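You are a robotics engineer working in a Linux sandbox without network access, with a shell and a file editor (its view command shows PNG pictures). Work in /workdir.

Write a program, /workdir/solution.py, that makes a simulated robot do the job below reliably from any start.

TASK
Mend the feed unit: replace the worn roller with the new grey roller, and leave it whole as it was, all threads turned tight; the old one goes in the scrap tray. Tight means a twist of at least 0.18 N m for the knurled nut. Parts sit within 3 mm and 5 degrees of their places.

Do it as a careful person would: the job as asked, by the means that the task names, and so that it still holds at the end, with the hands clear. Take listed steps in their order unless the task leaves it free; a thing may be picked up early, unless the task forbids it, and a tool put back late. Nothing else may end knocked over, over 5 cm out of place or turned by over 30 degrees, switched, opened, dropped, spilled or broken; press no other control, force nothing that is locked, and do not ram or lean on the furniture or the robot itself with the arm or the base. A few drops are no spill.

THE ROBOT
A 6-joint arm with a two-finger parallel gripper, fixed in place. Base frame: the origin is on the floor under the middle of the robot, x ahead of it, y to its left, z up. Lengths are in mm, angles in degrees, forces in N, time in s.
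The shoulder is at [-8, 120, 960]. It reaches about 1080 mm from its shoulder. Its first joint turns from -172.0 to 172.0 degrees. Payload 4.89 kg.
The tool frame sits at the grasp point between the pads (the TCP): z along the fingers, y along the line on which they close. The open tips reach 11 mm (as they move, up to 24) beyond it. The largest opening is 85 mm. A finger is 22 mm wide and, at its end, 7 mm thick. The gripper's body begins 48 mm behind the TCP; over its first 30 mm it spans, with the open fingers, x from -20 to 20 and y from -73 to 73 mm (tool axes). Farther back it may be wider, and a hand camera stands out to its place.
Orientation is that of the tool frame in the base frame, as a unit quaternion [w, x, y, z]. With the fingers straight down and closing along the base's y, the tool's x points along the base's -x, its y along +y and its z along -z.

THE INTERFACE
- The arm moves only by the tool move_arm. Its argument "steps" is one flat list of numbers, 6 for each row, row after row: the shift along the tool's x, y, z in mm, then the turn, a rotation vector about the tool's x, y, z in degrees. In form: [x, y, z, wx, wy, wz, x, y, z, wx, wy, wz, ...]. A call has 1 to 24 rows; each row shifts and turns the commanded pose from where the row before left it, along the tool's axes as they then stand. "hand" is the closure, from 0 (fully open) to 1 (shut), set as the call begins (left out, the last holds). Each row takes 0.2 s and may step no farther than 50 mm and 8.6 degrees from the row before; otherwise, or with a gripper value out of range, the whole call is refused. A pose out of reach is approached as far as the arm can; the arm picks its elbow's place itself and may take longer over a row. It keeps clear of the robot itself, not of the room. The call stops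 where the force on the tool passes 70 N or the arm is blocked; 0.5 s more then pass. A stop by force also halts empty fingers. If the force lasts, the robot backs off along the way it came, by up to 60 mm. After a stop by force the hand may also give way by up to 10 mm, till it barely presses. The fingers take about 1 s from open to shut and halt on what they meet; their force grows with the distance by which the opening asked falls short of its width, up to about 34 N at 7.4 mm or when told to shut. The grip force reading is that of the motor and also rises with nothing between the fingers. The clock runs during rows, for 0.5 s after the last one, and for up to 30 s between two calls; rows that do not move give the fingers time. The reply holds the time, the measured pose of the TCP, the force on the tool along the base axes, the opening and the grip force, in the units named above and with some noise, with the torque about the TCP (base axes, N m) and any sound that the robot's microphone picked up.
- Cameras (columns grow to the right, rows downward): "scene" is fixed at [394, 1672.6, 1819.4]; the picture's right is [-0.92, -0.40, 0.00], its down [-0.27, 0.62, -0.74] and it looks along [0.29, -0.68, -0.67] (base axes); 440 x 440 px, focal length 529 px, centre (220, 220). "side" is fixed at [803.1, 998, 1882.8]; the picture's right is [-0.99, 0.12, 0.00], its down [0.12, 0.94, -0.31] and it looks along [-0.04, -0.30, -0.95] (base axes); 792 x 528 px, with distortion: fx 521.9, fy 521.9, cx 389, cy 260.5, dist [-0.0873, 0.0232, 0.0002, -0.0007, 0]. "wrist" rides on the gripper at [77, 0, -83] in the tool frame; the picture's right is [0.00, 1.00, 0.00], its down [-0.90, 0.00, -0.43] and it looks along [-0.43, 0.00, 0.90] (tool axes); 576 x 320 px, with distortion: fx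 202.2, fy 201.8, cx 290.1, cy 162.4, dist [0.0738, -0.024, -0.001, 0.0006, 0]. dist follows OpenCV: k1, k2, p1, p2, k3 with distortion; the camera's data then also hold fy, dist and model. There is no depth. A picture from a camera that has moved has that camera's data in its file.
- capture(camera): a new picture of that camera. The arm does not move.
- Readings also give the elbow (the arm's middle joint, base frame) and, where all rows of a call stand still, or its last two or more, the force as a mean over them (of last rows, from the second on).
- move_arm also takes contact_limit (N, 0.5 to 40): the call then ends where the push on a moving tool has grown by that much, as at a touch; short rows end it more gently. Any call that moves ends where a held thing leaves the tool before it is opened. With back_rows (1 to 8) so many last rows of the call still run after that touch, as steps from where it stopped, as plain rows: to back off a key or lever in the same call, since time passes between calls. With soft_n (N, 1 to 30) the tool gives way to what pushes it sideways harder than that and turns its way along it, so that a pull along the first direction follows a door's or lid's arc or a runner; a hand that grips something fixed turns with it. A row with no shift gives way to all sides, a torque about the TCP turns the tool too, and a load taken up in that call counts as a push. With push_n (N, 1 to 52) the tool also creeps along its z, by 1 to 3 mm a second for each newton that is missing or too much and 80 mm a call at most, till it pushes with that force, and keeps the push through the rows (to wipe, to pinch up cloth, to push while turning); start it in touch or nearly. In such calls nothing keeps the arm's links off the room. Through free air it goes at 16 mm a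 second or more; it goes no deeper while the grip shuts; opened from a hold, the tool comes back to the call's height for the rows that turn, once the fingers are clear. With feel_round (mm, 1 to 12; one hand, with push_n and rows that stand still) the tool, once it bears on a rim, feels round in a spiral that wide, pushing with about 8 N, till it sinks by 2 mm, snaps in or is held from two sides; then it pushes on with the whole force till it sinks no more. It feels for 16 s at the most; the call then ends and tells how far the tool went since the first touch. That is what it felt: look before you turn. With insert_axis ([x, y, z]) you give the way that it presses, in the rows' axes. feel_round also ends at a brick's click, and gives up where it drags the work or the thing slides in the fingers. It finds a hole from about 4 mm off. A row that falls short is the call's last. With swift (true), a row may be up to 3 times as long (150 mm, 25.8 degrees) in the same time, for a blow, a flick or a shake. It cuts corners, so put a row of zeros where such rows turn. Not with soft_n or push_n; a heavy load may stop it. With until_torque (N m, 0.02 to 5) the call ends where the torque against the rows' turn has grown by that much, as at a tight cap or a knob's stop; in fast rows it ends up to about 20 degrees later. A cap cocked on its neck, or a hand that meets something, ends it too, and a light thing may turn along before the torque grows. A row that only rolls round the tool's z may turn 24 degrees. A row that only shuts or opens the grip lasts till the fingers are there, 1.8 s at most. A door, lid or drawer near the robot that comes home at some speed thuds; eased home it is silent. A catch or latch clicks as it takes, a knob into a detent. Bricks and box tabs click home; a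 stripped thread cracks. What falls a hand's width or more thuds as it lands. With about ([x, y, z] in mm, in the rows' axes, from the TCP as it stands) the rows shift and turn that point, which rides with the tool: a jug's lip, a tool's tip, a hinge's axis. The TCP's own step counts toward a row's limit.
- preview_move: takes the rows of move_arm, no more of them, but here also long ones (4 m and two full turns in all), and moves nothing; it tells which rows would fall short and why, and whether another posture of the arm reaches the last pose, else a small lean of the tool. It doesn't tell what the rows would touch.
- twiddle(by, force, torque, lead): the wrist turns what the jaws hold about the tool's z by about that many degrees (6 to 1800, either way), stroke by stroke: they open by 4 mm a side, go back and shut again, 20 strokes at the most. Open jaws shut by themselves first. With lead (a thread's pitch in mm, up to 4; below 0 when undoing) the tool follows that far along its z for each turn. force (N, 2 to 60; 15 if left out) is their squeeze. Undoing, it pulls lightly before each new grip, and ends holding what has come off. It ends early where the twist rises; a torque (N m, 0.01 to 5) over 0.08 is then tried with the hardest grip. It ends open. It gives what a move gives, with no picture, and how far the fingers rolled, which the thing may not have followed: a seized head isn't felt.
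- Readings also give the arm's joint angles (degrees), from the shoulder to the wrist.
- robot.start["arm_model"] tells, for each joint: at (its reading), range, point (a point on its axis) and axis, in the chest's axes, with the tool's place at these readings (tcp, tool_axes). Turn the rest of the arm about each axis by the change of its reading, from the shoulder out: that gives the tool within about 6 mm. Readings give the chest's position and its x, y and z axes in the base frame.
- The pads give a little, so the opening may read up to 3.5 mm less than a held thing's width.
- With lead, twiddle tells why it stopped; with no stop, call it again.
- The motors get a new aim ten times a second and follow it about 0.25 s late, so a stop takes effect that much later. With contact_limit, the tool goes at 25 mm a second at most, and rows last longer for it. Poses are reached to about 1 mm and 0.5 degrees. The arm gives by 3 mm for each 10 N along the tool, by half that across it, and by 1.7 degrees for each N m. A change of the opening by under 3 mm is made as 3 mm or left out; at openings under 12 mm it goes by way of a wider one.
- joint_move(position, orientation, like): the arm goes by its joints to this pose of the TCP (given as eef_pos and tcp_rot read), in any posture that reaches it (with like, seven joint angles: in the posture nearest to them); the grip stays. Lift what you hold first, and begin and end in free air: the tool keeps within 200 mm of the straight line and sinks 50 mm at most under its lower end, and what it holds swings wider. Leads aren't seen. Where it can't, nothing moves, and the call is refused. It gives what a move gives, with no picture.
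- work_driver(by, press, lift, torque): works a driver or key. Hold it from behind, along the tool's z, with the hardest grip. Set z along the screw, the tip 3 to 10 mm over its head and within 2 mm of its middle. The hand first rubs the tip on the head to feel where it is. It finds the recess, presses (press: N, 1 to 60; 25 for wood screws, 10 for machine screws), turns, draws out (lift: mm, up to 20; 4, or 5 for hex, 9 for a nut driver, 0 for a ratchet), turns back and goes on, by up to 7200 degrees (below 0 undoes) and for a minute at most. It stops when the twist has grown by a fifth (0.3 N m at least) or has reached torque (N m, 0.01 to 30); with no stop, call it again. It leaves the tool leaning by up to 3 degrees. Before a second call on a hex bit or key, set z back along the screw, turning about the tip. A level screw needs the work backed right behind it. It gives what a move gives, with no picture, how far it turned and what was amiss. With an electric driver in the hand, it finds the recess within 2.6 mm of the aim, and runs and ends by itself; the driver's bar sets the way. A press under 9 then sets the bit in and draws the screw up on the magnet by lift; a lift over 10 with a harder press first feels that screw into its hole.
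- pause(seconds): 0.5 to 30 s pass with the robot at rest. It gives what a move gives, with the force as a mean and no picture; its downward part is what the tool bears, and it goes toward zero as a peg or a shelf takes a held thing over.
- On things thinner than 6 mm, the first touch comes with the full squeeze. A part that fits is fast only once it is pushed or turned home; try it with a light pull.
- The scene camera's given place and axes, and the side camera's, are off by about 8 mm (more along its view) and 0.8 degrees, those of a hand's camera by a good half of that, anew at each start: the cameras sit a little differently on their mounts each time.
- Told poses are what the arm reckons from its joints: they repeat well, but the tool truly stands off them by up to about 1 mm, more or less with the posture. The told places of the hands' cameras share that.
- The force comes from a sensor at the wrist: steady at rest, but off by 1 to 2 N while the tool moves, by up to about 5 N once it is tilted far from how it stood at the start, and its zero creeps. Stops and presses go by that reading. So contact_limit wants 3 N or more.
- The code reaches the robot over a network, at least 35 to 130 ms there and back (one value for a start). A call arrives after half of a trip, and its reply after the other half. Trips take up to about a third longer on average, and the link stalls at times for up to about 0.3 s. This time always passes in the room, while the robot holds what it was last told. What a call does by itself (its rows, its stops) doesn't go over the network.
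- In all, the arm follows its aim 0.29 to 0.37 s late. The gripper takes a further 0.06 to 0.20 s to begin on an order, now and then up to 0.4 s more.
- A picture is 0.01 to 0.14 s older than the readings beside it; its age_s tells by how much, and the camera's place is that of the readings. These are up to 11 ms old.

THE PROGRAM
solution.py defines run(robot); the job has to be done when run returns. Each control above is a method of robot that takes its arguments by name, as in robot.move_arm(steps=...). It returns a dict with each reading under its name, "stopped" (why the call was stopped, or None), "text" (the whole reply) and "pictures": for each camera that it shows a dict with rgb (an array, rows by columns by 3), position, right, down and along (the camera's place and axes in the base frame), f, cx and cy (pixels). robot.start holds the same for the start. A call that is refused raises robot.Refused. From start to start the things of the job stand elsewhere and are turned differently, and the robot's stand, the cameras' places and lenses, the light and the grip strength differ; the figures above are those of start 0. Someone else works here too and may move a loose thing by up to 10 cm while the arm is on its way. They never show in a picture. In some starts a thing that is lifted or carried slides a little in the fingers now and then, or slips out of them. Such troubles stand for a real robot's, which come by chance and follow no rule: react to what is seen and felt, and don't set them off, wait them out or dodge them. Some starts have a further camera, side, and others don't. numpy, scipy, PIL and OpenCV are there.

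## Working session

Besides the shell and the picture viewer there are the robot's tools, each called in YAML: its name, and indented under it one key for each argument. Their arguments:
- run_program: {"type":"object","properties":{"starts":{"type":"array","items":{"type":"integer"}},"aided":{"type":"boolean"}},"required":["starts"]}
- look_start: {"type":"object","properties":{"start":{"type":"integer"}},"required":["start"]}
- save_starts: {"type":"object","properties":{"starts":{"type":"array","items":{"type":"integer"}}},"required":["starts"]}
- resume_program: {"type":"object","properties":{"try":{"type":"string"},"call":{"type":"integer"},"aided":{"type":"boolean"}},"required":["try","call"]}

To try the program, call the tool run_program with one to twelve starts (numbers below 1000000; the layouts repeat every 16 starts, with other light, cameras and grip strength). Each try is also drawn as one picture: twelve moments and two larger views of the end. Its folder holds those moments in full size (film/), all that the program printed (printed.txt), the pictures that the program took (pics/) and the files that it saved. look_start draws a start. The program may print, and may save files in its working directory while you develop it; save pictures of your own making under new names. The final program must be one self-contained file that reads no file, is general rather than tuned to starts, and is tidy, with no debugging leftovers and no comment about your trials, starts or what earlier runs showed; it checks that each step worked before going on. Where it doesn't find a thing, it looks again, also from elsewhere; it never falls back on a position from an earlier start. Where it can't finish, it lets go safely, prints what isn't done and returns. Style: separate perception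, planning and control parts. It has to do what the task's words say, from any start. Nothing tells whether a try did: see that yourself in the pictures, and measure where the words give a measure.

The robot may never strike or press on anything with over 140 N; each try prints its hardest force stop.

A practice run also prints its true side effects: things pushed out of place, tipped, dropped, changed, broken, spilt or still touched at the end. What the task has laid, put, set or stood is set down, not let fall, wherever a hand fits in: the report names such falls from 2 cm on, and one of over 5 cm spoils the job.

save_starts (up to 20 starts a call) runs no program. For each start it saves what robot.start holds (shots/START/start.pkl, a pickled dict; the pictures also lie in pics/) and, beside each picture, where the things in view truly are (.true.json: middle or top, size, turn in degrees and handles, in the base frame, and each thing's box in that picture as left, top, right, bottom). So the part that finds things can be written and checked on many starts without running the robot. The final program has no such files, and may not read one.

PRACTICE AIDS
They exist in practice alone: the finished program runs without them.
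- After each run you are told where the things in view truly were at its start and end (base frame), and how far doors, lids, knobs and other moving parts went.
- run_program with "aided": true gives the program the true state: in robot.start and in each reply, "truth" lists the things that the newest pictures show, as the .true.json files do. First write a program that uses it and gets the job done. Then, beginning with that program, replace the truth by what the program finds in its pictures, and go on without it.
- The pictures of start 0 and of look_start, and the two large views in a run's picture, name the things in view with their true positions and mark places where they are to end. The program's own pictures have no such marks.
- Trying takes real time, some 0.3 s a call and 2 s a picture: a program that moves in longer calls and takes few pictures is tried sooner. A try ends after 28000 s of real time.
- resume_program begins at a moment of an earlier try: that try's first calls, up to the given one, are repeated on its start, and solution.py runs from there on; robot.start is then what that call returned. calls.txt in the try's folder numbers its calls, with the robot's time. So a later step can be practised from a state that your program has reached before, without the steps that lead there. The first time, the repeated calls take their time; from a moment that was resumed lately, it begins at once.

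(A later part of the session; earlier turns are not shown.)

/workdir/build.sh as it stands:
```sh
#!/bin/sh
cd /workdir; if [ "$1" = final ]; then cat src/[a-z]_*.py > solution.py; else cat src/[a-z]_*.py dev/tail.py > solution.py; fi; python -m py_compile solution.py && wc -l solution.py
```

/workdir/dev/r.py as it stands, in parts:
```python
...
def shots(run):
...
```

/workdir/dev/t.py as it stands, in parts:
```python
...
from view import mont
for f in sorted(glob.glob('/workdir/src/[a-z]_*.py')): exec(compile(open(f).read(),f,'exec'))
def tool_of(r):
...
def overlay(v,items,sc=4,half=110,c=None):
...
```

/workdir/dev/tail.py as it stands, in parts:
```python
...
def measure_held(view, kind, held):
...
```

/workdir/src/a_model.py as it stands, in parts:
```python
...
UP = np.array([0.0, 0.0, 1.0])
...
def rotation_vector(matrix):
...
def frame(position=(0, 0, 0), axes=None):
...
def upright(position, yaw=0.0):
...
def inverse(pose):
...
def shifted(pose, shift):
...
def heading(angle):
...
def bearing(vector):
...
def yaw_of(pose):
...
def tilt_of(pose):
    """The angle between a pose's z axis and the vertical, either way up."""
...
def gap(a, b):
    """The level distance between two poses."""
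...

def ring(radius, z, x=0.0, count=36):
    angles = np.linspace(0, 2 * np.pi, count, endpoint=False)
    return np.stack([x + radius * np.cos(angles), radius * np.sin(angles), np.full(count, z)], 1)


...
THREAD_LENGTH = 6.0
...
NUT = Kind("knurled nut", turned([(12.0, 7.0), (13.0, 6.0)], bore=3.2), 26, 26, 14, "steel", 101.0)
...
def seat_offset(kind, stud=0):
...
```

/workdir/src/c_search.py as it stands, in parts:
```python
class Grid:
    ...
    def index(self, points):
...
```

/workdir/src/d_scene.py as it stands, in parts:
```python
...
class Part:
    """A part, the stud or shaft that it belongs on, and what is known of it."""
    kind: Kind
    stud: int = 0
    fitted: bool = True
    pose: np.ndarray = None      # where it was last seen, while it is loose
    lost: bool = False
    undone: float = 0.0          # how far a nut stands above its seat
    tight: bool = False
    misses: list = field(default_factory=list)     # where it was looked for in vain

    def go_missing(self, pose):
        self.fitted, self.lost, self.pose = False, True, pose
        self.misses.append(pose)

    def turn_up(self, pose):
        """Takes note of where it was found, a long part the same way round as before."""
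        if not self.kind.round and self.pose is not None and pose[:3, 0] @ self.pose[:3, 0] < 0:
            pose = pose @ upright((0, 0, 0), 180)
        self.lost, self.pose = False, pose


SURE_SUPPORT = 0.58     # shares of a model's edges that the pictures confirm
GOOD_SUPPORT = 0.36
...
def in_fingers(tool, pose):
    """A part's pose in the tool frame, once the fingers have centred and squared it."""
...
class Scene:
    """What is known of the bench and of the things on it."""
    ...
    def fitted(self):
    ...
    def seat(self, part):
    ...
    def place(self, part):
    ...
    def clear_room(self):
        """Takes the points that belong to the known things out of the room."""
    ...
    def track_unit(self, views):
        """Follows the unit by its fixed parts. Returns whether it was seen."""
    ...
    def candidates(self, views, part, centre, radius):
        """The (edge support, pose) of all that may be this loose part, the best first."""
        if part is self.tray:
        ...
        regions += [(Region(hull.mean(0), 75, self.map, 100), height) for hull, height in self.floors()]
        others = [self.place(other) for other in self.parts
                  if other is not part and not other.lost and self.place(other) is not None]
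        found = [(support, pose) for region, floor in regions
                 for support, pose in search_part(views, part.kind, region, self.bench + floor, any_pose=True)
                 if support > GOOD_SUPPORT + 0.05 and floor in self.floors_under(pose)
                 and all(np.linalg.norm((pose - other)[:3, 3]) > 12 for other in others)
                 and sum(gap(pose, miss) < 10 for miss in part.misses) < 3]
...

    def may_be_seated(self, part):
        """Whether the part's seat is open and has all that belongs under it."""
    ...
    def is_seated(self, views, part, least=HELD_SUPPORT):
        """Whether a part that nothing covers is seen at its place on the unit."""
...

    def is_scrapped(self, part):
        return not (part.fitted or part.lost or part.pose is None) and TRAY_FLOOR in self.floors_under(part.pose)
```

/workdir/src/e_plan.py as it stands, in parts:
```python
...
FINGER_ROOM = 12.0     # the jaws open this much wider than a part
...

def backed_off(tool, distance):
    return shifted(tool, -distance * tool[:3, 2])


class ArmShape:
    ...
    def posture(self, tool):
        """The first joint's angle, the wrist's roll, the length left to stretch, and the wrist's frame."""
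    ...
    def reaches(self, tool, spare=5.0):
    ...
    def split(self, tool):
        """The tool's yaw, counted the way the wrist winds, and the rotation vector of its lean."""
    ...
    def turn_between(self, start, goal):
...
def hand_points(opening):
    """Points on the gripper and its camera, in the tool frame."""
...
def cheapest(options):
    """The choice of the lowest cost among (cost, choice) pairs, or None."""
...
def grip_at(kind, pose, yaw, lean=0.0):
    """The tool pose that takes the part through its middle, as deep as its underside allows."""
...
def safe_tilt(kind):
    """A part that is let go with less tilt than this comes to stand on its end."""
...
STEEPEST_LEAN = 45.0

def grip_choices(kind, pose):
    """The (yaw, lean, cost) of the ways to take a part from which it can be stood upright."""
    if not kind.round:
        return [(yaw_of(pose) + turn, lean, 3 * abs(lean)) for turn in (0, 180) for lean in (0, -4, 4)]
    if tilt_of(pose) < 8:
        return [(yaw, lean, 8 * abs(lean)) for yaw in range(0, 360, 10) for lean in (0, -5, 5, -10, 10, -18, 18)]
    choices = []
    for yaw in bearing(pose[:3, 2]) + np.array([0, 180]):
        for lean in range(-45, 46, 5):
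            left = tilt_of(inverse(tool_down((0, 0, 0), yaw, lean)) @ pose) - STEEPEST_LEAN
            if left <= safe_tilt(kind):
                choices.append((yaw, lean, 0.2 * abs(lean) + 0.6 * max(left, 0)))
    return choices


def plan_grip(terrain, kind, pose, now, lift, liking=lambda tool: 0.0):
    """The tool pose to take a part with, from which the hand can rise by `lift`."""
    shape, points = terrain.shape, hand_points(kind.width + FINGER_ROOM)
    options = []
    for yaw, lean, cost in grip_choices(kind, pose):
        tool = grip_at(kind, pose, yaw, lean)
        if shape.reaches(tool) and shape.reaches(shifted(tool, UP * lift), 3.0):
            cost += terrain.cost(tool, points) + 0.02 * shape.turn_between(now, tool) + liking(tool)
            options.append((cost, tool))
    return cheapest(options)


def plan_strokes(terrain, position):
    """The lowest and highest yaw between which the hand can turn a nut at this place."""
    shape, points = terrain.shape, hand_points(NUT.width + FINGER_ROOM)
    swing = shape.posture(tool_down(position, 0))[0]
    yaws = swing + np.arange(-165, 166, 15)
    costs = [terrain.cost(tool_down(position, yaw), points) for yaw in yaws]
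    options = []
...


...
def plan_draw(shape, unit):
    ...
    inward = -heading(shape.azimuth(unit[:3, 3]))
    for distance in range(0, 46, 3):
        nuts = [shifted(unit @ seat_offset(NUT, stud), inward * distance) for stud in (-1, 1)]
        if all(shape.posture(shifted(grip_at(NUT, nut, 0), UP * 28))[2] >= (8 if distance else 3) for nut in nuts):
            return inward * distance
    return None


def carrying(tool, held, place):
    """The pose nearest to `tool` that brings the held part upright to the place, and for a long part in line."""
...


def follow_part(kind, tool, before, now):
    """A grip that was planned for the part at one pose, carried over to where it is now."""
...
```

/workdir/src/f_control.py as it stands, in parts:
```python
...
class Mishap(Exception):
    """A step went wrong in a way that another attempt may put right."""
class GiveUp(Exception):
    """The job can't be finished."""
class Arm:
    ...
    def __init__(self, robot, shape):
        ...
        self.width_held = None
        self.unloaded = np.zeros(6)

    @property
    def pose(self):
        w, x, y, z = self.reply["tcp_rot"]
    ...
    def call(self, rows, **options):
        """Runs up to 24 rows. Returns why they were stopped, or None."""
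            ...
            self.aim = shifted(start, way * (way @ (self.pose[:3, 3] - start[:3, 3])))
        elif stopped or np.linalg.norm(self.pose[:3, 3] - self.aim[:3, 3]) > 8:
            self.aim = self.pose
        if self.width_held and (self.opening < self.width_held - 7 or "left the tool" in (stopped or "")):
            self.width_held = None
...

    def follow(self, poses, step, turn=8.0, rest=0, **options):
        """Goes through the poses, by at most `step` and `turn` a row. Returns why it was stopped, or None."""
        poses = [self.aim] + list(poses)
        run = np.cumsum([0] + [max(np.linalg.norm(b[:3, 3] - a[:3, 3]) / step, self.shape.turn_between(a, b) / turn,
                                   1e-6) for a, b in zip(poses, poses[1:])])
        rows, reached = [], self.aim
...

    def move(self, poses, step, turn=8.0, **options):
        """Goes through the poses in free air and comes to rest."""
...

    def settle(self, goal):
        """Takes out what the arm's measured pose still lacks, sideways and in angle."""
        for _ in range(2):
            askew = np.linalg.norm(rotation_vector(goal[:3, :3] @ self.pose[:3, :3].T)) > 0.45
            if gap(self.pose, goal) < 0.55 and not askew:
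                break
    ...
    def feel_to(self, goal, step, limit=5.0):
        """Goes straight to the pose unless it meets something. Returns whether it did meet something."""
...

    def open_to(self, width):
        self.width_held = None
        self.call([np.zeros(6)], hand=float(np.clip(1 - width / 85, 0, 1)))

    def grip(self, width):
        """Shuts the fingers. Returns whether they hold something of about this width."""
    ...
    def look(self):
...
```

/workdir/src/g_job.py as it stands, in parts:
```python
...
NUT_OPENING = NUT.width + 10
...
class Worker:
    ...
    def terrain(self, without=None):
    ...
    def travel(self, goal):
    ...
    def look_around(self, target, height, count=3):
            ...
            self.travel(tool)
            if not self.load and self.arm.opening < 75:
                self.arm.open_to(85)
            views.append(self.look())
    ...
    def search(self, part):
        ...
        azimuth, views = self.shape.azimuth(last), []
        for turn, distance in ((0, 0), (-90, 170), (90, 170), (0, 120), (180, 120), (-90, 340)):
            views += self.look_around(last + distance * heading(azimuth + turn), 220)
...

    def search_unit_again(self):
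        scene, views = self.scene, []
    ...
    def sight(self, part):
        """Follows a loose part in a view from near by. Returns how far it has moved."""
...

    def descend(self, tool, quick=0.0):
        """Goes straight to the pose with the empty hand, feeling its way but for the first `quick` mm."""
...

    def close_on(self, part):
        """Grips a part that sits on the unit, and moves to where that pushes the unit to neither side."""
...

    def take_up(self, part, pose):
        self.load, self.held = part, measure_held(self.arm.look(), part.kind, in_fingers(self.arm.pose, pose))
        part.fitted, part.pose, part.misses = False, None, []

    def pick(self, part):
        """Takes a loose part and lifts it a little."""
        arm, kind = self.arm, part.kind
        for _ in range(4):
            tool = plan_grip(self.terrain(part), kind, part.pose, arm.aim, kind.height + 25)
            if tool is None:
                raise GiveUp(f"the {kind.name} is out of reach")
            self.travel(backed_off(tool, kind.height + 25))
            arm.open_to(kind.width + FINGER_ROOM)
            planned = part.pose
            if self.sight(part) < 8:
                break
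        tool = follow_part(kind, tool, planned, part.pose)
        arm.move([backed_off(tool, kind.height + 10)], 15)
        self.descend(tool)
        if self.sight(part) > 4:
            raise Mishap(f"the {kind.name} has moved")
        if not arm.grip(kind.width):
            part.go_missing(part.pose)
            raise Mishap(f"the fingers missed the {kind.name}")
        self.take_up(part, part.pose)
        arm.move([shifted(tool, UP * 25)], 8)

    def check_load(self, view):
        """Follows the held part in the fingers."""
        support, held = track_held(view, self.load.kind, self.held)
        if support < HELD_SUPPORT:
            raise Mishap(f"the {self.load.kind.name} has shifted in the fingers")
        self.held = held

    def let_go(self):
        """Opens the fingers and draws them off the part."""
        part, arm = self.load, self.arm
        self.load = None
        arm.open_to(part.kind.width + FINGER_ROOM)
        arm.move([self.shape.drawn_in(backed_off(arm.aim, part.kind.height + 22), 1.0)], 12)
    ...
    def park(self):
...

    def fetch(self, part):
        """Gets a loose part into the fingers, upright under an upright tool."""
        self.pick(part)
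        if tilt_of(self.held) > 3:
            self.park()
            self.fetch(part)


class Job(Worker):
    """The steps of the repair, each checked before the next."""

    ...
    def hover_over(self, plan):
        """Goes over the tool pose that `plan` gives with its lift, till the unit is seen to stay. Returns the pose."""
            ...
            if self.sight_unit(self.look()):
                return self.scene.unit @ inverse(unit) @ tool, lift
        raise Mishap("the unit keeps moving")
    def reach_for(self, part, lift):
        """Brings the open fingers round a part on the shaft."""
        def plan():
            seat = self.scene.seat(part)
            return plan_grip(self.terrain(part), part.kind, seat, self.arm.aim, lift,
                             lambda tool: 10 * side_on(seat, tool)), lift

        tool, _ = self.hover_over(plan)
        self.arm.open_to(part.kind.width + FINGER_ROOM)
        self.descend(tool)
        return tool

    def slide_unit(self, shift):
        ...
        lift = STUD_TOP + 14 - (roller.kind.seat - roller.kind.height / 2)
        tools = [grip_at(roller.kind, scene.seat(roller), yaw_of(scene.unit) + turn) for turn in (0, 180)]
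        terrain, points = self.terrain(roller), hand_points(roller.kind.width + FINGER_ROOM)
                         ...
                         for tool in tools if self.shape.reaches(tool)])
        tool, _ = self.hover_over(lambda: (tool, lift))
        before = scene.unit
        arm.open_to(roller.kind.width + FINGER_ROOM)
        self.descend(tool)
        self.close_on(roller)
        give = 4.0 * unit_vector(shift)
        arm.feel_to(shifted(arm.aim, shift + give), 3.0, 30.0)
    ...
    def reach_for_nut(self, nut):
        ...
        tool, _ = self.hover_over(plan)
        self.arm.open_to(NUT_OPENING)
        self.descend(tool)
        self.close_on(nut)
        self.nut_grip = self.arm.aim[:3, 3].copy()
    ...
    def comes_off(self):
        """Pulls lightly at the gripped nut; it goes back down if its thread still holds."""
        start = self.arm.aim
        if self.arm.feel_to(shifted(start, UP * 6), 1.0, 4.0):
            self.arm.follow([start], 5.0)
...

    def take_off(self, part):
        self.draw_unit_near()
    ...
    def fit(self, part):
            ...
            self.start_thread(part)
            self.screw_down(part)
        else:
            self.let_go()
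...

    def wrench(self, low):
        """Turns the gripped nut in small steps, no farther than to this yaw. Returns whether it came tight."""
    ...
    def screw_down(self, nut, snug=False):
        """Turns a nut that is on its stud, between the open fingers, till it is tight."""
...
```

```bash
cd /workdir && for r in 013_start16 013_start21 015_start23 015_start24 015_start32 015_start36 015_start29 015_start27; do echo == $r; grep -B1 -A5 'feel_round' runs/$r/log.txt | grep -v '>' | cut -c1-150 | sed 's/; the commanded.*//'; done
```

```text
== 013_start16
 427  641.4    . 3 {'contact_limit': 5.0} [614.9, 484.4, 905.5] y120 t0.6 F [0.6, -3.7, 0.2] Mz 0.02 o 26.0 stopped in row 3: the force on the tool ch
 428  646.8    . 2 {'push_n': 10, 'feel_round': 3.5} [614.8, 484.2, 905.2] y120 t0.6 F [0.6, 0.7, 1.2] Mz 0.03 o 26.0 stopped in row 2: it sank and be
 429  647.9    . 1  [614.7, 484.6, 907.3] y120 t0.6 F [-0.9, 0.1, -0.1] Mz 0.01 o 26.0 
 430  649.3    . 3 {'contact_limit': 5.0} [614.5, 484.5, 905.1] y120 t0.6 F [-0.1, -0.4, 0.5] Mz 0.03 o 26.0 stopped in row 3: the force on the tool c
 431  650.9    . 4 {'contact_limit': 12.0} [614.0, 485.5, 923.1] y120 t0.3 F [-0.1, 0.0, -0.8] Mz 0.02 o 26.0 
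 431  650.9    ! put_on Mishap("the knurled nut didn't go on")
 431  650.9   ! fit Mishap("the knurled nut didn't go on")
--
 554  839.0    . 3 {'contact_limit': 5.0} [547.8, 563.0, 907.3] y174 t0.1 F [0.5, 0.6, 1.2] Mz 0.01 o 25.5 stopped in row 3: the force on the tool cha
 555  844.1    . 2 {'push_n': 10, 'feel_round': 3.5} [546.7, 562.1, 904.5] y174 t0.7 F [1.6, 1.7, 0.9] Mz 0.0 o 25.2 stopped in row 2: it sank and bea
 556  845.1    . 1  [546.6, 561.7, 906.1] y174 t0.8 F [0.7, 2.0, -0.5] Mz -0.01 o 25.2 
 557  846.5    . 3 {'contact_limit': 5.0} [546.5, 561.7, 904.6] y174 t0.7 F [0.2, 0.4, 0.9] Mz 0.01 o 25.2 stopped in row 3: the force on the tool cha
 558  848.6   . 5  [546.6, 562.2, 904.5] y114 t0.7 F [-0.1, 0.8, 0.4] Mz 0.03 o 25.2 
 559  849.8   . 1 {'hand': 0.58} [546.6, 562.1, 904.5] y114 t0.7 F [-0.5, 0.0, 0.2] Mz 0.0 o 36.0 
== 013_start21
== 015_start23
 232  383.5    . 19 {'contact_limit': 5.0} [838.0, -194.7, 885.3] y126 t0.0 F [-1.1, -0.5, -1.4] Mz 0.0 o 35.2 S 7: contact
 233  396.0    . 2 {'push_n': 10, 'feel_round': 3.5} [837.3, -194.7, 837.1] y126 t0.2 F [1.0, -0.7, 0.9] Mz 0.02 o 35.2 S 2: it sank and bears again, 
 234  396.9    . 1  [837.3, -194.6, 838.6] y126 t0.2 F [0.0, -0.3, -0.8] Mz 0.02 o 35.2 
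 235  398.2    . 3 {'contact_limit': 5.0} [837.2, -194.7, 837.2] y126 t0.2 F [0.1, -0.5, 0.5] Mz -0.01 o 35.2 S 3: contact
 236  399.5    . 1 {'hand': 0.44} [837.2, -194.7, 837.2] y126 t0.2 F [-0.2, -0.4, 0.3] Mz 0.0 o 48.0 
 237  401.6    . 7 {'swift': False} [836.4, -194.3, 899.1] y126 t0.2 F [-0.5, -0.7, -0.3] Mz 0.0 o 48.0 
--
 294  464.9    . 7 {'contact_limit': 5.0} [868.6, -237.4, 905.7] y65 t0.3 F [0.0, 0.0, 0.7] Mz 0.01 o 25.2 S 6: contact
 295  482.1    . 2 {'push_n': 10, 'feel_round': 3.5} [866.7, -239.8, 904.6] y61 t0.6 F [6.9, -5.5, 6.3] Mz 0.01 o 25.2 
 296  483.0    . 1  [866.7, -239.9, 904.6] y61 t0.7 F [7.4, -5.8, 2.8] Mz 0.02 o 25.2 
 297  484.2    . 2 {'contact_limit': 5.0} [866.7, -239.9, 904.6] y61 t0.7 F [0.1, -0.8, 1.0] Mz 0.01 o 25.2 S 2: contact
 298  488.0    . 16 {'swift': True} [866.0, -241.4, 903.9] y-119 t0.5 F [-1.5, -4.2, 3.0] Mz 0.02 o 25.2 
 299  489.7    . 1 {'hand': 0.58} [865.9, -241.5, 903.8] y-120 t0.4 F [0.1, -0.4, 0.0] Mz 0.0 o 36.0 
== 015_start24
 293  493.7    . 6 {'contact_limit': 5.0} [613.5, 565.3, 908.2] y-159 t0.2 F [-0.3, 1.2, 1.1] Mz 0.01 o 26.0 S 5: contact
 294  502.2    . 2 {'push_n': 10, 'feel_round': 3.5} [615.1, 564.3, 905.4] y-159 t0.7 F [-0.8, 1.7, 1.2] Mz 0.02 o 25.5 S 2: it sank and bears again, 
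 295  503.2    . 1  [615.2, 564.1, 907.6] y-159 t0.7 F [-0.6, 0.8, 0.4] Mz 0.01 o 25.5 
 296  504.5    . 3 {'contact_limit': 5.0} [615.3, 564.3, 905.4] y-159 t0.7 F [-0.5, 1.2, 0.5] Mz 0.0 o 25.5 S 3: contact
 297  508.5    . 16 {'swift': True} [613.7, 564.2, 904.7] y21 t0.7 F [-3.0, 0.2, 2.9] Mz 0.04 o 25.5 
 298  509.9    . 1 {'hand': 0.58} [615.9, 564.6, 903.6] y21 t0.7 F [-0.8, 0.5, 0.6] Mz 0.02 o 36.3 
--
 366  635.0    . 6 {'contact_limit': 5.0} [701.7, 621.1, 905.7] y125 t0.5 F [0.2, 1.6, 0.2] Mz 0.03 o 25.3 S 6: contact
 367  640.4    . 2 {'push_n': 10, 'feel_round': 3.5} [701.5, 620.9, 905.2] y126 t0.7 F [0.9, 2.5, 1.0] Mz 0.03 o 25.3 S 2: it sank and bears again, or
 368  641.3    . 1  [701.4, 620.9, 907.4] y126 t0.8 F [0.2, 0.8, 0.3] Mz -0.01 o 25.3 
 369  642.7    . 2 {'contact_limit': 5.0} [701.4, 620.8, 905.5] y126 t0.8 F [0.2, 0.9, 0.4] Mz 0.04 o 25.3 S 2: contact
 370  646.6    . 16 {'swift': True} [702.5, 620.1, 904.8] y-54 t0.9 F [7.0, 2.6, 1.8] Mz 0.02 o 25.3 
 371  648.8    . 1 {'hand': 0.58} [702.6, 620.0, 904.8] y-54 t0.8 F [-0.5, 1.0, 0.0] Mz -0.01 o 36.1 
== 015_start32
 274  449.6    . 19 {'contact_limit': 5.0} [580.7, 523.5, 843.2] y131 t0.1 F [1.4, -1.2, -2.1] Mz 0.0 o 35.2 S 18: contact
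 275  455.1    . 2 {'push_n': 10, 'feel_round': 3.5} [580.9, 522.7, 836.7] y131 t0.3 F [1.2, 0.1, -0.7] Mz -0.01 o 35.2 S 2: it sank and bears again, 
 276  456.0    . 1  [580.7, 522.6, 838.2] y131 t0.3 F [0.3, -0.3, -1.7] Mz -0.01 o 35.2 
 277  457.3    . 3 {'contact_limit': 5.0} [580.6, 522.7, 836.5] y131 t0.3 F [0.4, 0.0, -0.8] Mz 0.0 o 35.2 S 3: contact
 278  458.6    . 1 {'hand': 0.44} [580.6, 522.7, 836.5] y131 t0.3 F [0.4, -0.3, -0.6] Mz 0.01 o 48.0 
 279  460.8    . 7 {'swift': False} [580.1, 522.4, 898.5] y131 t0.3 F [-0.2, 0.1, -1.1] Mz -0.01 o 48.0 
--
 315  503.4    . 7 {'contact_limit': 5.0} [579.9, 525.0, 899.0] y131 t0.2 F [0.2, -0.4, -2.6] Mz -0.01 o 24.0 S 6: contact
 316  509.0    . 2 {'push_n': 10, 'feel_round': 3.5} [579.4, 523.8, 890.9] y131 t0.6 F [0.5, 0.7, -3.0] Mz -0.02 o 24.0 S 2: it sank and bears again, 
 317  509.9    . 1  [579.5, 523.8, 892.3] y131 t0.6 F [-0.4, -0.2, -2.5] Mz -0.02 o 24.0 
 318  511.3    . 3 {'contact_limit': 5.0} [579.6, 523.8, 890.9] y131 t0.6 F [-0.5, 0.0, -2.2] Mz -0.01 o 24.0 S 3: contact
 319  512.4    . 1 {'hand': 0.58} [579.6, 523.9, 891.1] y131 t0.6 F [-0.7, -0.2, -0.6] Mz -0.01 o 36.4 
 320  513.9    . 4 {'swift': False} [579.1, 523.4, 922.1] y131 t0.6 F [0.0, -0.4, -0.9] Mz -0.02 o 36.4 
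--
 335  530.0    . 7 {'contact_limit': 5.0} [613.8, 484.9, 905.4] y121 t0.2 F [-0.4, -0.2, -0.7] Mz 0.0 o 25.6 S 5: contact
 336  534.9    . 2 {'push_n': 10, 'feel_round': 3.5} [613.7, 484.8, 905.2] y121 t0.5 F [2.4, 1.5, -0.2] Mz 0.0 o 25.6 S 2: it sank and bears again, or
 337  535.9    . 1  [613.4, 484.4, 907.1] y121 t0.7 F [2.5, 1.0, -0.9] Mz 0.0 o 25.6 
 338  537.2    . 3 {'contact_limit': 5.0} [613.2, 484.7, 905.3] y121 t0.5 F [0.8, -0.1, 0.3] Mz 0.0 o 25.6 S 3: contact
 339  541.1    . 16 {'swift': True} [614.4, 483.6, 904.7] y-60 t0.2 F [6.3, -2.1, 0.5] Mz 0.03 o 25.6 
 340  542.9    . 1 {'hand': 0.58} [614.5, 483.6, 904.7] y-60 t0.2 F [-0.1, -0.5, -0.6] Mz 0.0 o 36.4 
--
 414  671.6    . 6 {'contact_limit': 5.0} [544.5, 564.1, 908.2] y173 t0.2 F [0.1, -0.2, -0.1] Mz 0.01 o 25.2 S 4: contact
 415  680.3    . 2 {'push_n': 10, 'feel_round': 3.5} [545.8, 562.7, 905.3] y173 t0.7 F [1.3, 0.5, 1.3] Mz 0.0 o 25.2 S 2: it sank and bears again, or 
 416  681.2    . 1  [545.7, 562.8, 907.8] y173 t0.8 F [0.1, -0.7, -0.1] Mz 0.0 o 25.2 
 417  682.5    . 3 {'contact_limit': 5.0} [546.0, 562.6, 905.5] y173 t0.7 F [0.0, -0.4, 0.3] Mz 0.01 o 25.2 S 3: contact
 418  684.9    . 8 {'swift': True} [546.2, 563.1, 905.3] y83 t0.6 F [-1.4, 2.4, 2.5] Mz 0.03 o 25.2 
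 419  686.6    . 1 {'hand': 0.58} [546.2, 563.1, 905.3] y83 t0.6 F [-0.2, -0.6, -0.1] Mz 0.0 o 36.0 
== 015_start36
 280  445.8    . 19 {'contact_limit': 5.0} [594.3, 498.7, 878.5] y149 t0.3 F [0.3, 0.0, -1.3] Mz 0.0 o 34.7 S 9: contact
 281  468.7    . 2 {'push_n': 10, 'feel_round': 3.5} [593.0, 498.3, 837.2] y150 t0.2 F [8.0, 8.5, 3.1] Mz -0.01 o 34.7 
 282  469.6    . 1  [592.8, 498.2, 837.2] y150 t0.3 F [8.9, 8.7, -0.7] Mz -0.02 o 34.7 
 283  470.8    . 3 {'contact_limit': 5.0} [592.9, 498.4, 837.1] y150 t0.1 F [1.5, 0.8, 1.0] Mz -0.01 o 34.7 S 3: contact
 284  472.1    . 1 {'hand': 0.44} [592.9, 498.4, 837.1] y150 t0.1 F [0.4, 0.2, -0.1] Mz 0.01 o 48.0 
 285  474.2    . 7 {'swift': False} [592.6, 498.3, 899.3] y150 t0.1 F [1.0, 0.2, 0.0] Mz -0.01 o 48.0 
--
 336  532.5    . 7 {'contact_limit': 5.0} [637.1, 471.5, 905.9] y119 t0.0 F [0.8, 0.7, 0.0] Mz 0.01 o 26.0 S 6: contact
 337  536.9    . 2 {'push_n': 10, 'feel_round': 3.5} [637.0, 471.4, 905.6] y119 t0.6 F [2.4, 0.4, 0.2] Mz 0.01 o 26.0 S 2: it sank and bears again, or
 338  537.8    . 1  [637.2, 471.5, 907.6] y119 t0.7 F [0.4, -0.8, -0.5] Mz 0.0 o 26.0 
 339  539.1    . 3 {'contact_limit': 5.0} [637.1, 471.6, 905.4] y119 t0.6 F [1.4, -0.1, 0.7] Mz 0.01 o 26.0 S 3: contact
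 340  543.0    . 16 {'swift': True} [636.3, 473.7, 905.1] y-61 t0.5 F [-1.0, 3.2, 3.3] Mz 0.03 o 26.0 
 341  544.8    . 1 {'hand': 0.58} [636.2, 473.8, 905.0] y-61 t0.4 F [0.6, -0.2, -0.3] Mz 0.0 o 36.3 
--
 420  677.6    . 7 {'contact_limit': 5.0} [548.6, 526.3, 905.6] y-159 t0.3 F [0.8, 0.0, 0.8] Mz 0.04 o 25.1 S 7: contact
 421  684.2    . 2 {'push_n': 10, 'feel_round': 3.5} [548.8, 526.5, 905.2] y-160 t0.6 F [-2.1, -2.6, 0.6] Mz 0.03 o 25.1 S 2: it sank and bears again,
 422  685.1    . 1  [548.9, 526.5, 905.2] y-160 t0.7 F [-3.1, -2.9, -2.7] Mz 0.01 o 25.1 
 423  686.4    . 3 {'contact_limit': 5.0} [548.9, 526.5, 905.2] y-160 t0.7 F [0.3, -0.7, 0.6] Mz 0.01 o 25.1 S 3: contact
 424  688.7    . 8 {'swift': True} [547.9, 524.4, 904.9] y110 t0.5 F [1.9, -7.3, 2.5] Mz 0.05 o 25.1 
 425  690.2    . 1 {'hand': 0.58} [547.9, 524.3, 905.0] y110 t0.4 F [1.0, -0.6, -0.1] Mz 0.03 o 36.0 
== 015_start29
 235  406.3    . 19 {'contact_limit': 5.0} [627.4, 641.6, 884.8] y-179 t0.1 F [-0.1, 0.3, -1.3] Mz -0.01 o 35.5 S 8: contact
 236  418.2    . 2 {'push_n': 10, 'feel_round': 3.5} [627.8, 642.0, 836.2] y-180 t0.0 F [-0.5, -0.6, 1.5] Mz 0.0 o 35.5 S 2: it sank and bears again, 
 237  419.1    . 1  [627.6, 642.2, 837.9] y-180 t0.2 F [0.0, -0.3, -0.5] Mz 0.01 o 35.5 
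 238  420.4    . 3 {'contact_limit': 5.0} [627.8, 642.1, 836.3] y-180 t0.1 F [0.2, -0.3, 1.1] Mz 0.01 o 35.5 S 3: contact
 239  421.7    . 1 {'hand': 0.44} [627.8, 642.1, 836.3] y-180 t0.1 F [0.0, -0.4, 0.9] Mz 0.02 o 47.7 
 240  423.8    . 7 {'swift': False} [628.1, 642.5, 897.8] y-180 t0.1 F [-0.1, -0.2, 0.2] Mz -0.03 o 47.7 
--
 295  486.2    . 7 {'contact_limit': 5.0} [679.8, 640.8, 905.0] y127 t0.5 F [-4.1, -2.9, 1.1] Mz 0.02 o 25.5 S 6: contact
 296  490.9    . 2 {'push_n': 10, 'feel_round': 3.5} [679.7, 640.5, 904.8] y127 t0.5 F [0.9, 0.7, 1.1] Mz -0.02 o 25.2 S 2: it sank and bears again, o
 297  491.8    . 1  [679.5, 640.7, 906.7] y127 t0.5 F [-0.1, -0.4, 0.5] Mz -0.01 o 25.2 
 298  493.2    . 3 {'contact_limit': 5.0} [679.6, 640.5, 904.8] y127 t0.5 F [0.1, -0.1, 0.7] Mz 0.0 o 25.2 S 3: contact
 299  497.1    . 16 {'swift': True} [678.1, 642.8, 904.1] y-53 t0.3 F [0.9, 5.6, 2.4] Mz 0.03 o 25.2 
 300  498.6    . 1 {'hand': 0.58} [678.0, 642.9, 904.0] y-53 t0.2 F [-0.3, -0.1, 0.3] Mz 0.0 o 35.9 
--
 372  623.7    . 6 {'contact_limit': 5.0} [575.0, 640.6, 904.6] y132 t0.3 F [0.0, 3.9, -1.7] Mz -0.03 o 25.2 S 6: contact
 373  629.8    . 2 {'push_n': 10, 'feel_round': 3.5} [574.8, 640.7, 904.4] y131 t0.5 F [0.4, 0.2, 0.8] Mz -0.02 o 25.2 S 2: it sank and bears again, o
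 374  630.7    . 1  [574.8, 640.6, 906.1] y131 t0.6 F [-0.4, -0.6, -0.3] Mz 0.0 o 25.2 
 375  632.0    . 2 {'contact_limit': 5.0} [574.8, 640.8, 904.6] y131 t0.5 F [-0.2, -0.1, 0.9] Mz 0.01 o 25.2 S 2: contact
 376  636.0    . 16 {'swift': True} [574.8, 641.3, 904.1] y-49 t0.8 F [-4.7, -7.4, 2.8] Mz 0.01 o 25.2 
 377  638.1    . 1 {'hand': 0.58} [574.7, 641.2, 904.1] y-49 t0.7 F [-0.4, -0.2, 0.3] Mz 0.0 o 35.9 
== 015_start27
 266  466.0    . 9 {'contact_limit': 5.0} [677.9, 587.5, 897.3] y95 t0.2 F [0.6, 1.0, -1.8] Mz 0.01 o 22.0 S 5: contact
 267  474.7    . 2 {'push_n': 10, 'feel_round': 3.5} [678.1, 588.3, 876.7] y95 t0.4 F [-0.8, 0.1, 0.7] Mz 0.01 o 22.0 S 2: it sank and bears again, or
 268  475.7    . 1  [678.2, 588.3, 876.8] y95 t0.5 F [-2.6, -0.8, -1.5] Mz 0.02 o 22.0 
 269  477.2    . 3 {'contact_limit': 5.0} [678.1, 588.2, 876.7] y95 t0.4 F [-0.5, 0.2, -0.4] Mz 0.01 o 22.0 S 3: contact
 270  478.8    . 1 {'hand': 0.6} [678.1, 588.2, 876.7] y95 t0.5 F [0.0, 0.4, -0.8] Mz 0.01 o 33.8 
 271  480.4    . 4 {'swift': False} [678.6, 588.9, 910.5] y95 t0.5 F [0.0, 0.6, -0.9] Mz 0.01 o 33.8 
```

```bash
cd /workdir && cat > dev/ed.py <<'EOF'
def sub(path, old, new):
    s=open(path).read()
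    assert s.count(old)==1, (path, s.count(old), old)
    open(path,'w').write(s.replace(old,new))
def between(path, a, b, new):
    s=open(path).read()
    i=s.index(a); j=s.index(b,i+1)
    open(path,'w').write(s[:i]+new+s[j:])
A,V,C,R,S,P,F,J=['/workdir/src/'+n+'.py' for n in 'a_model b_view c_search d_room d_scene e_plan f_control g_job'.split()]
EOF
python - <<'EOF'
exec(open('/workdir/dev/ed.py').read())
# control
sub(F,'''        self.unloaded = np.zeros(6)

''','''        self.unloaded = np.zeros(6)
        self.wary = False

''')
sub(F,'''        elif stopped or np.linalg.norm(self.pose[:3, 3] - self.aim[:3, 3]) > 8:
            self.aim = self.pose
''','''        elif stopped:
            self.aim = self.pose
        if distance(self.pose, self.aim) > 8 or angle_between(self.pose, self.aim) > 4:
            self.aim = self.pose
''')
between(F,'    def move(self','    def settle','''    def move(self, poses, step, turn=8.0):
        """Goes through the poses in free air and comes to rest. Once it has met something, it always feels its way."""
        options = {"contact_limit": 15.0} if self.wary else {}
        stopped = self.follow(poses, step, turn, rest=1, swift=turn > 8.0, **options)
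        if stopped or distance(self.pose, poses[-1]) > 6:
            self.wary = True
            raise Mishap("the hand didn't get to its place")

''')
sub(F,'''            askew = np.linalg.norm(rotation_vector(goal[:3, :3] @ self.pose[:3, :3].T)) > 0.45
''','''            askew = angle_between(self.pose, goal) > 0.45
''')
sub(F,'max(np.linalg.norm(b[:3, 3] - a[:3, 3]) / step, self.shape.turn_between(a, b) / turn,\n                                   1e-6) for a, b','max(distance(a, b) / step, self.shape.turn_between(a, b) / turn, 1e-6)\n                               for a, b')
sub(A,'''def ring(radius''','''def distance(a, b):
    return float(np.linalg.norm(a[:3, 3] - b[:3, 3]))


def angle_between(a, b):
    return float(np.linalg.norm(rotation_vector(a[:3, :3] @ b[:3, :3].T)))


def ring(radius''')
sub(P,'''def backed_off(tool, distance):
    return shifted(tool, -distance * tool[:3, 2])''','''def backed_off(tool, length):
    return shifted(tool, -length * tool[:3, 2])''')
sub(P,'''    for distance in range(0, 46, 3):
        nuts = [shifted(unit @ seat_offset(NUT, stud), inward * distance) for stud in (-1, 1)]
        if all(shape.posture(shifted(grip_at(NUT, nut, 0), UP * 28))[2] >= (8 if distance else 3) for nut in nuts):
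            return inward * distance''','''    for length in range(0, 46, 3):
        nuts = [shifted(unit @ seat_offset(NUT, stud), inward * length) for stud in (-1, 1)]
        if all(shape.posture(shifted(grip_at(NUT, nut, 0), UP * 28))[2] >= (8 if length else 3) for nut in nuts):
            return inward * length''')
between(P,'def grip_choices','def plan_strokes','''def grip_choices(kind, pose):
    """The (tool pose, cost) of the ways to take a part from which it can be stood upright."""
    if not kind.round:
        return [(grip_at(kind, pose @ frame((along, 0, 0)), yaw_of(pose) + turn, lean), 3 * abs(lean) + 1.5 * abs(along))
                for turn in (0, 180) for lean in (0, -4, 4) for along in range(-54, 55, 9)]
    if tilt_of(pose) < 8:
        return [(grip_at(kind, pose, yaw, lean), 8 * abs(lean))
                for yaw in range(0, 360, 10) for lean in (0, -5, 5, -10, 10, -18, 18)]
    choices = []
    for yaw in bearing(pose[:3, 2]) + np.array([0, 180]):
        for lean in range(-45, 46, 5):
            tool = grip_at(kind, pose, yaw, lean)
            left = tilt_of(inverse(tool) @ pose) - STEEPEST_LEAN
            if left <= safe_tilt(kind):
                choices.append((tool, 0.2 * abs(lean) + 0.6 * max(left, 0)))
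    return choices


def plan_grip(terrain, kind, pose, now, lift, dislike):
    """The tool pose to take a part with, from which the hand can rise by `lift`."""
    shape, points = terrain.shape, hand_points(kind.width + FINGER_ROOM)
    return cheapest([(cost + terrain.cost(tool, points) + 0.02 * shape.turn_between(now, tool) + dislike(tool), tool)
                     for tool, cost in grip_choices(kind, pose)
                     if shape.reaches(tool) and shape.reaches(shifted(tool, UP * lift), 3.0)])


def like_any(tool, grips):
    """A cost for each of these grips that has the fingers at about the same places as the tool."""
    return 150 * sum(gap(tool, grip) < 12 and abs(tool[:3, 1] @ grip[:3, 1]) > 0.9 for grip in grips)


''')
# scene
sub(S,'''    misses: list = field(default_factory=list)     # where it was looked for in vain
''','''    misses: list = field(default_factory=list)     # where it was looked for in vain
    grips: list = field(default_factory=list)      # the tool poses tried on it since it was last held
''')
sub(S,'''        others = [self.place(other) for other in self.parts
                  if other is not part and not other.lost and self.place(other) is not None]
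''','''        others = [self.place(other) for other in self.parts
                  if other is not part and not other.lost and self.place(other) is not None]
        others += [self.seat(nut) for nut in self.nuts]
''')
sub(S,'all(np.linalg.norm((pose - other)[:3, 3]) > 12 for other in others)','all(distance(pose, other) > 12 for other in others)')
sub(S,'''    def is_scrapped''','''    def find_seated(self, views, part):
        """Whether a lost part has come to rest on its shaft or stud. It then counts as fitted."""
        if self.may_be_seated(part):
            for part.undone in (THREAD_LENGTH, THREAD_LENGTH / 2, 0.0) if part.kind is NUT else (0.0,):
                if self.is_seated(views, part, GOOD_SUPPORT):
                    part.fitted, part.lost, part.tight, part.pose = True, False, False, None
                    return True
        return False

    def is_scrapped''')
# job
between(J,'        for turn, distance in ((0, 0)','    def search_unit_again','''        for turn, aside in ((0, 0), (-90, 170), (90, 170), (0, 120), (180, 120), (-90, 340)):
            views += self.look_around(last + aside * heading(azimuth + turn), 220)
            scene.track_unit(views)
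            if scene.find_seated(views, part):
                return
            found = scene.candidates(views, part, last, 250 + aside)
            if found and found[0][0] < SURE_SUPPORT:
                views += self.look_around(found[0][1][:3, 3], 160)
                found = scene.candidates(views, part, last, 250 + aside)
            if found:
                part.turn_up(found[0][1])
                scene.clear_room()
                return
        raise GiveUp(f"the {part.kind.name} was not found")

''')
between(J,'    def take_up','    def check_load','''    def take_up(self, part, pose):
        self.load, self.held = part, measure_held(self.arm.look(), part.kind, in_fingers(self.arm.pose, pose))
        part.fitted, part.pose, part.misses, part.grips = False, None, [], []

    def lift(self, height):
        """Lifts the gripped part. If it sticks, it is put back and let go."""
        start, part = self.arm.aim, self.load
        if self.arm.feel_to(shifted(start, UP * height), 4.0, 9.0):
            self.arm.feel_to(start, 4.0)
            part.go_missing(start @ self.held)
            self.let_go()
            raise Mishap(f"the {part.kind.name} sticks")

    def pick(self, part):
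        """Takes a loose part and lifts it a little."""
        arm, kind = self.arm, part.kind
        arm.open_to(kind.width + FINGER_ROOM)
        for _ in range(4):
            tool = plan_grip(self.terrain(part), kind, part.pose, arm.aim, kind.height + 25,
                             lambda tool: like_any(tool, part.grips))
            if tool is None:
                raise GiveUp(f"the {kind.name} is out of reach")
            self.travel(backed_off(tool, kind.height + 25))
            planned = part.pose
            if self.sight(part) < 8:
                break
        tool = follow_part(kind, tool, planned, part.pose)
        part.grips.append(tool)
        arm.move([backed_off(tool, kind.height + 10)], 15)
        self.descend(tool)
        if self.sight(part) > 4:
            raise Mishap(f"the {kind.name} has moved")
        if not arm.grip(kind.width):
            part.go_missing(part.pose)
            raise Mishap(f"the fingers missed the {kind.name}")
        self.take_up(part, part.pose)
        self.lift(25)

''')
between(J,'    def fetch','class Job','''    def fetch(self, part):
        """Gets a loose part into the fingers, by its middle and upright under an upright tool if that can be had."""
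        self.pick(part)
        for _ in range(3):
            if tilt_of(self.held) > 3 or abs(self.held[0, 3]) > 12:
                self.park()
                self.pick(part)


''')
between(J,'    def descend','    def close_on','''    def descend(self, tool):
        """Goes straight to the pose with the empty hand, feeling its way."""
        if self.arm.feel_to(tool, 5.0):
            raise Mishap("the fingers met something on the way down")
        self.arm.settle(tool)

''')
sub(J,'''        tool, _ = self.hover_over(plan)
        self.arm.open_to(part.kind.width + FINGER_ROOM)
        self.descend(tool)
        return tool
''','''        self.arm.open_to(part.kind.width + FINGER_ROOM)
        self.descend(self.hover_over(plan))
''')
sub(J,'return self.scene.unit @ inverse(unit) @ tool, lift','return self.scene.unit @ inverse(unit) @ tool')
sub(J,'''        tool, _ = self.hover_over(lambda: (tool, lift))
        before = scene.unit
        arm.open_to(roller.kind.width + FINGER_ROOM)
''','''        arm.open_to(roller.kind.width + FINGER_ROOM)
        tool = self.hover_over(plan)
        before = scene.unit
''')
between(J,'''        tools = [grip_at(roller.kind''','''        arm.open_to(roller.kind.width + FINGER_ROOM)
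        tool = self.hover''','''
        def plan():
            return plan_sliding(self.terrain(roller), roller.kind, scene.seat(roller), shift), lift

''')
sub(P,'''def carrying(''','''def plan_sliding(terrain, kind, seat, shift):
    """The tool pose that holds a seated roller across the unit while the unit is shifted."""
    tools = [grip_at(kind, seat, yaw_of(seat) + turn) for turn in (0, 180)]
    points = hand_points(kind.width + FINGER_ROOM)
    return cheapest([(terrain.cost(tool, points) + terrain.cost(shifted(tool, shift), points), tool)
                     for tool in tools if terrain.shape.reaches(tool)])


def carrying(''')
sub(J,'''        tool, _ = self.hover_over(plan)
        self.arm.open_to(NUT_OPENING)
        self.descend(tool)
''','''        self.arm.open_to(NUT_OPENING)
        self.descend(self.hover_over(plan))
''')
sub(J,'''        tool, _ = self.hover_over(plan)
        tool = carrying(tool, self.held,''','''        tool = self.hover_over(plan)
        tool = carrying(tool, self.held,''')
between(J,'''        start = self.arm.aim
        if self.arm.feel_to(shifted(start, UP * lift), 4.0, 9.0):''','    def take_off','''        self.lift(lift)

''')
between(J,'''            self.screw_down(part)
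        else:''','    def wrench','''            return self.screw_down(part)
        self.let_go()
        view = self.look()
        self.scene.track_unit([view])
        if not self.scene.is_seated([view], part):
            part.go_missing(self.scene.seat(part))
            raise Mishap(f"the {part.kind.name} is not seen on its seat")

''')
sub(F,'''    def open_to(self, width):
        self.width_held = None
        self.call([np.zeros(6)], hand=float(np.clip(1 - width / 85, 0, 1)))''','''    def open_to(self, width):
        self.width_held = None
        if abs(self.opening - width) > 1.0:
            self.call([np.zeros(6)], hand=float(np.clip(1 - width / 85, 0, 1)))''')
sub(J,'''            if not self.load and self.arm.opening < 75:
''','''            if not self.load:
''')
EOF
grep -n "distance" src/*.py | grep -v "distance(" ; ./build.sh; sed -n 1,30p dev/t5.py; grep -c "" dev/tail.py
```

```text
src/a_model.py:81:    """The level distance between two poses."""
src/d_room.py:59:    """Where the bench is bare, as the distances of each spot from clutter, from bare bench and from the edge."""
src/d_room.py:79:            self.grid.cell * ndimage.distance_transform_edt(np.pad(mask, 1, constant_values=border))[1:-1, 1:-1]
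2100 solution.py
exec(open('/workdir/dev/t.py').read())
import json
for s in range(16):
    d=pickle.load(open(f'shots/{s}/start.pkl','rb')); th={}
    for f in glob.glob(f'shots/{s}/pics/*.true.json'):
        for t in json.load(open(f))['things']: th[t['name']]=t
    sh=ArmShape(d); sc=Scene(); u=th['feed unit']; sc.unit=upright(np.array(u['centre'])-[0,0,51],u['yaw'])
    sc.grey.pose=upright(th['grey roller']['centre']); sc.tray.pose=upright(np.array(th['scrap']['top'])+[0,0,10],th['scrap']['yaw'])
    T=lambda w=None: Terrain(sh,sc.unit[:3,3],sc.room,sc.bodies(w))
    now=tool_of(d); t0=time.time()
    dr=plan_draw(sh,sc.unit); sc.unit=shifted(sc.unit,dr)
    g=plan_grip(T(sc.grey),GREY_ROLLER,sc.grey.pose,now,65)
    st=plan_strokes(T(sc.nuts[0]),grip_at(NUT,sc.seat(sc.nuts[0]),0)[:3,3])
    out=plan_outlooks(T(),sc.unit[:3,3],165,4)
    held=in_fingers(g,sc.grey.pose)
    sp=plan_scrapping(T(),WORN_ROLLER,frame((0,0,4.8),POINTING_DOWN),shifted(sc.tray.pose,UP*10),now)
    r=plan_route(T(),out[0],backed_off(g,65),hand_points(48),3,20)
    print(s,np.round(sh.posture(now)[:3],1),d['joint angles'][0],d['joint angles'][6],'draw',round(np.linalg.norm(dr)),'grip',g[:3,3].round(),round(tilt_of(g)),round(T(sc.grey).cost(g,hand_points(48))),'held',held[:3,3].round(1),round(tilt_of(held)),np.round(st),len(out),out[0][2,3],'scrap',sp[:3,3].round(),len(r),round(max(p[2,3] for p in r)),round(time.time()-t0,1))
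print(sh.span,sh.side,sh.wrist,sh.hand,sh.origin)
80
```

```bash
cd /workdir && for r in runs/009_* runs/01[0-3]_*; do echo == $r; grep -i -h 'slip\|left the tool\|thud' $r/log.txt $r/printed.txt 2>/dev/null | cut -c1-220 | head -6; done; for r in 24 32 36 29; do echo == $r; grep '= held' runs/015_start$r/log.txt | cut -c1-170; done
```

```text
== runs/009_start16
go [726. 470. 945.] 135 t 73.3 pos [726.2, 470.5, 945.2] j7 -109.5 F [0.2, -0.2, 0.0] M [0.05, 0.03, 0.01] open 0.5 1.4 stop stopped in row 4: the held thing left the tool; the commanded pose is now the measured one 
joint angles: [25.8, 48.2, 0.0, 50.1, 98.2, 90.0, -109.5] | joints allow a turn about the tool's z of: [280.0, -60.0] | heard: thud | stopped in row 4: the held thing left the tool; the commanded pose is now the measured
== runs/009_start17
go [720. 290. 945.] 140 t 52.8 pos [705.6, 309.2, 945.3] j7 -125.0 F [0.0, 0.2, 0.6] M [-0.03, 0.01, -0.01] open 0.0 22.5 stop stopped in row 5: the held thing left the tool; the commanded pose is now the measured one 
joint angles: [14.8, 33.2, 0.0, 75.8, 109.0, 89.8, -125.0] | joints allow a turn about the tool's z of: [300.0, -50.0] | heard: thud | stopped in row 5: the held thing left the tool; the commanded pose is now the measure
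== runs/009_start19
== runs/009_start20
== runs/009_start21
== runs/009_start22
== runs/010_start0
== runs/011_start1
== runs/011_start2
== runs/012_start15
== runs/012_start2
== runs/013_start16
 356  549.4     . 5 {'swift': False} [760.3, 549.0, 830.5] y130 t0.3 F [-0.3, 0.1, -0.4] Mz 0.01 o 0.0 stopped in row 5: the held thing left the tool; the commanded pose is 
 356  549.4     ! pick Mishap('it slipped out of the fingers')
 356  549.4    ! fetch Mishap('it slipped out of the fingers')
 356  549.4   ! fit Mishap('it slipped out of the fingers')
Trying again: it slipped out of the fingers
== runs/013_start21
== 24
 221  396.8   = held worn roller was [0.7 0.1 4.8 y-180.0 t0.0] now [0.7 0.2 4.5 y-180.0 t0.0] err [-0.8 -0.2  0.1] yaw 32.0 tilt 0 0.72 
 238  419.4     = held grey roller was [0.3 -0.2 5.2 y180.0 t0.1] now [0.3 -0.2 5.2 y180.0 t0.1] err [-0.3 -0.8 -0.4] yaw 159.0 tilt 0 0.69 
 255  444.0     = held brass bush was [-0.2 0.4 19.8 y180.0 t0.2] now [-0.2 0.4 19.8 y180.0 t0.2] err [-0.4  0.2 -0. ] yaw 40.0 tilt 0 0.85 
 272  466.8     = held bridge plate was [-0.2 0.2 20.7 y-179.9 t0.3] now [-0.2 0.2 20.7 y-179.9 t0.3] err [-0.1 -0.4 -0.4] yaw 33.0 tilt 0 0.57 
 289  489.3     = held knurled nut was [-0.2 0.2 18.9 y-180.0 t0.1] now [-0.2 0.1 17.0 y-180.0 t0.1] err [ 0.6 -0.1  1.4] yaw 19.0 tilt 0 0.50 
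 362  630.5     = held knurled nut was [0.1 0.4 19.3 y-0.0 t0.2] now [0.1 0.4 19.3 y-0.0 t0.2] err [-0.7  0.8 -0.9] yaw 173.0 tilt 0 0.57 
== 32
 254  420.1   = held worn roller was [0.9 1.0 5.2 y180.0 t0.0] now [0.9 0.8 6.0 y-180.0 t0.0] err [-0.1  1.5 -0.6] yaw -164.0 tilt 0 0.78 
 271  443.7     = held grey roller was [-0.3 0.6 4.6 y-180.0 t0.0] now [-1.2 0.7 4.1 y180.0 t0.2] err [-1. -0.  1.] yaw -89.0 tilt 0 0.69 
 293  476.6     = held brass bush was [0.6 0.5 19.6 y180.0 t0.2] now [0.6 0.5 19.6 y-180.0 t0.2] err [-1.9  0.2  0.2] yaw -43.0 tilt 0 0.70 
 310  498.1     = held bridge plate was [-0.1 1.0 21.0 y179.9 t0.0] now [-0.1 0.7 20.7 y179.9 t0.0] err [-1.4  0.7  0.5] yaw -49.0 tilt 0 0.53 
 332  526.6     = held knurled nut was [-0.0 0.5 18.5 y180.0 t0.0] now [-0.0 0.6 17.8 y-180.0 t0.0] err [-0.9  0.4  0.4] yaw 125.0 tilt 0 0.56 
 409  666.6     = held knurled nut was [0.6 0.7 18.9 y-0.0 t0.0] now [0.6 0.7 16.7 y0.0 t0.0] err [-0.1 -0.7  2. ] yaw -175.0 tilt 0 0.45 
== 36
 258  418.4   = held worn roller was [-0.1 0.0 4.5 y180.0 t0.1] now [-0.2 -0.2 4.4 y180.0 t0.1] err [ 0.3 -1.6  0.2] yaw -76.0 tilt 0 0.60 
 275  439.9     = held grey roller was [-0.7 -0.0 5.2 y0.0 t0.1] now [-0.7 0.1 5.3 y0.0 t0.1] err [ 0.3 -1.  -0.2] yaw 133.0 tilt 0 0.72 
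 299  490.4     = held brass bush was [0.0 0.3 19.8 y180.0 t0.0] now [0.0 0.3 19.8 y-180.0 t0.0] err [ 0.5 -0.3  0.5] yaw -12.0 tilt 0 0.82 
 316  510.2     = held bridge plate was [-0.4 0.7 21.5 y-179.9 t0.1] now [-0.3 0.4 22.1 y-179.9 t0.1] err [-0.2 -1.  -1. ] yaw -31.0 tilt 0 0.52 
 333  529.2     = held knurled nut was [-0.4 0.3 18.8 y180.0 t0.0] now [-0.4 0.3 18.8 y180.0 t0.0] err [-0.2 -0.5  0.2] yaw 119.0 tilt 0 0.53 
 416  673.2     = held knurled nut was [-0.7 -0.8 18.9 y-0.0 t0.2] now [-0.7 -0.8 18.9 y-0.0 t0.2] err [-0.2  0.7 -0. ] yaw -178.0 tilt 0 0.28 
== 29
 215  379.9   = held worn roller was [-0.1 0.0 4.5 y180.0 t0.0] now [-0.1 -0.1 3.4 y180.0 t0.0] err [-0.5 -1.3  0.3] yaw -151.0 tilt 0 0.30 
 232  402.4     = held grey roller was [0.2 -0.8 5.2 y-0.0 t0.0] now [0.2 -0.8 5.2 y-0.0 t0.0] err [ 1.1  0.5 -0.5] yaw -122.0 tilt 0 0.32 
 252  437.9     = held brass bush was [0.1 0.7 19.9 y180.0 t0.1] now [0.1 0.7 19.9 y180.0 t0.1] err [ 1.5 -1.3 -1.3] yaw 0.0 tilt 0 0.79 
 273  461.9     = held bridge plate was [-1.1 1.0 21.3 y-179.9 t0.0] now [-1.1 1.0 21.3 y-179.9 t0.0] err [ 2.  -1.  -0.6] yaw 0.0 tilt 0 0.68 
 292  482.8     = held knurled nut was [-0.1 0.7 18.9 y-180.0 t0.1] now [-0.1 0.7 18.9 y180.0 t0.1] err [ 0.3 -2.3 -0.6] yaw 119.0 tilt 0 0.35 
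 368  619.4     = held knurled nut was [-0.1 -1.2 18.6 y180.0 t0.1] now [-0.1 -1.1 20.0 y180.0 t0.1] err [ 1.2 -0.2 -2.5] yaw -94.0 tilt 0 0.51 
```

```bash
cd /workdir && cat > dev/h1.py <<'EOF'
exec(open('/workdir/dev/r.py').read())
ims=[]
for run,ns in (('015_start29',(215,232,292)),('015_start36',(416,)),('015_start24',(289,)),('015_start32',(409,))):
    D,V=shots(run)
    for n in ns:
        v=V[n]; sc=Scene(); kind=sc.parts[v.s['load']].kind
        ims.append(overlay(v,[([kind.solid],v.tool@v.s['held'])],sc=4,half=50))
im=np.vstack([np.hstack(ims[:3]),np.hstack(ims[3:])]); Image.fromarray(im).save('dev/v.png')
EOF
python dev/h1.py; grep -h -o 'it sank and bears.*' runs/015_start24/calls.txt | head -2; grep -o '.\{0,80\}feel_round.\{0,300\}' runs/015_start23/calls.txt | head -3
```

```text
(no output)
```

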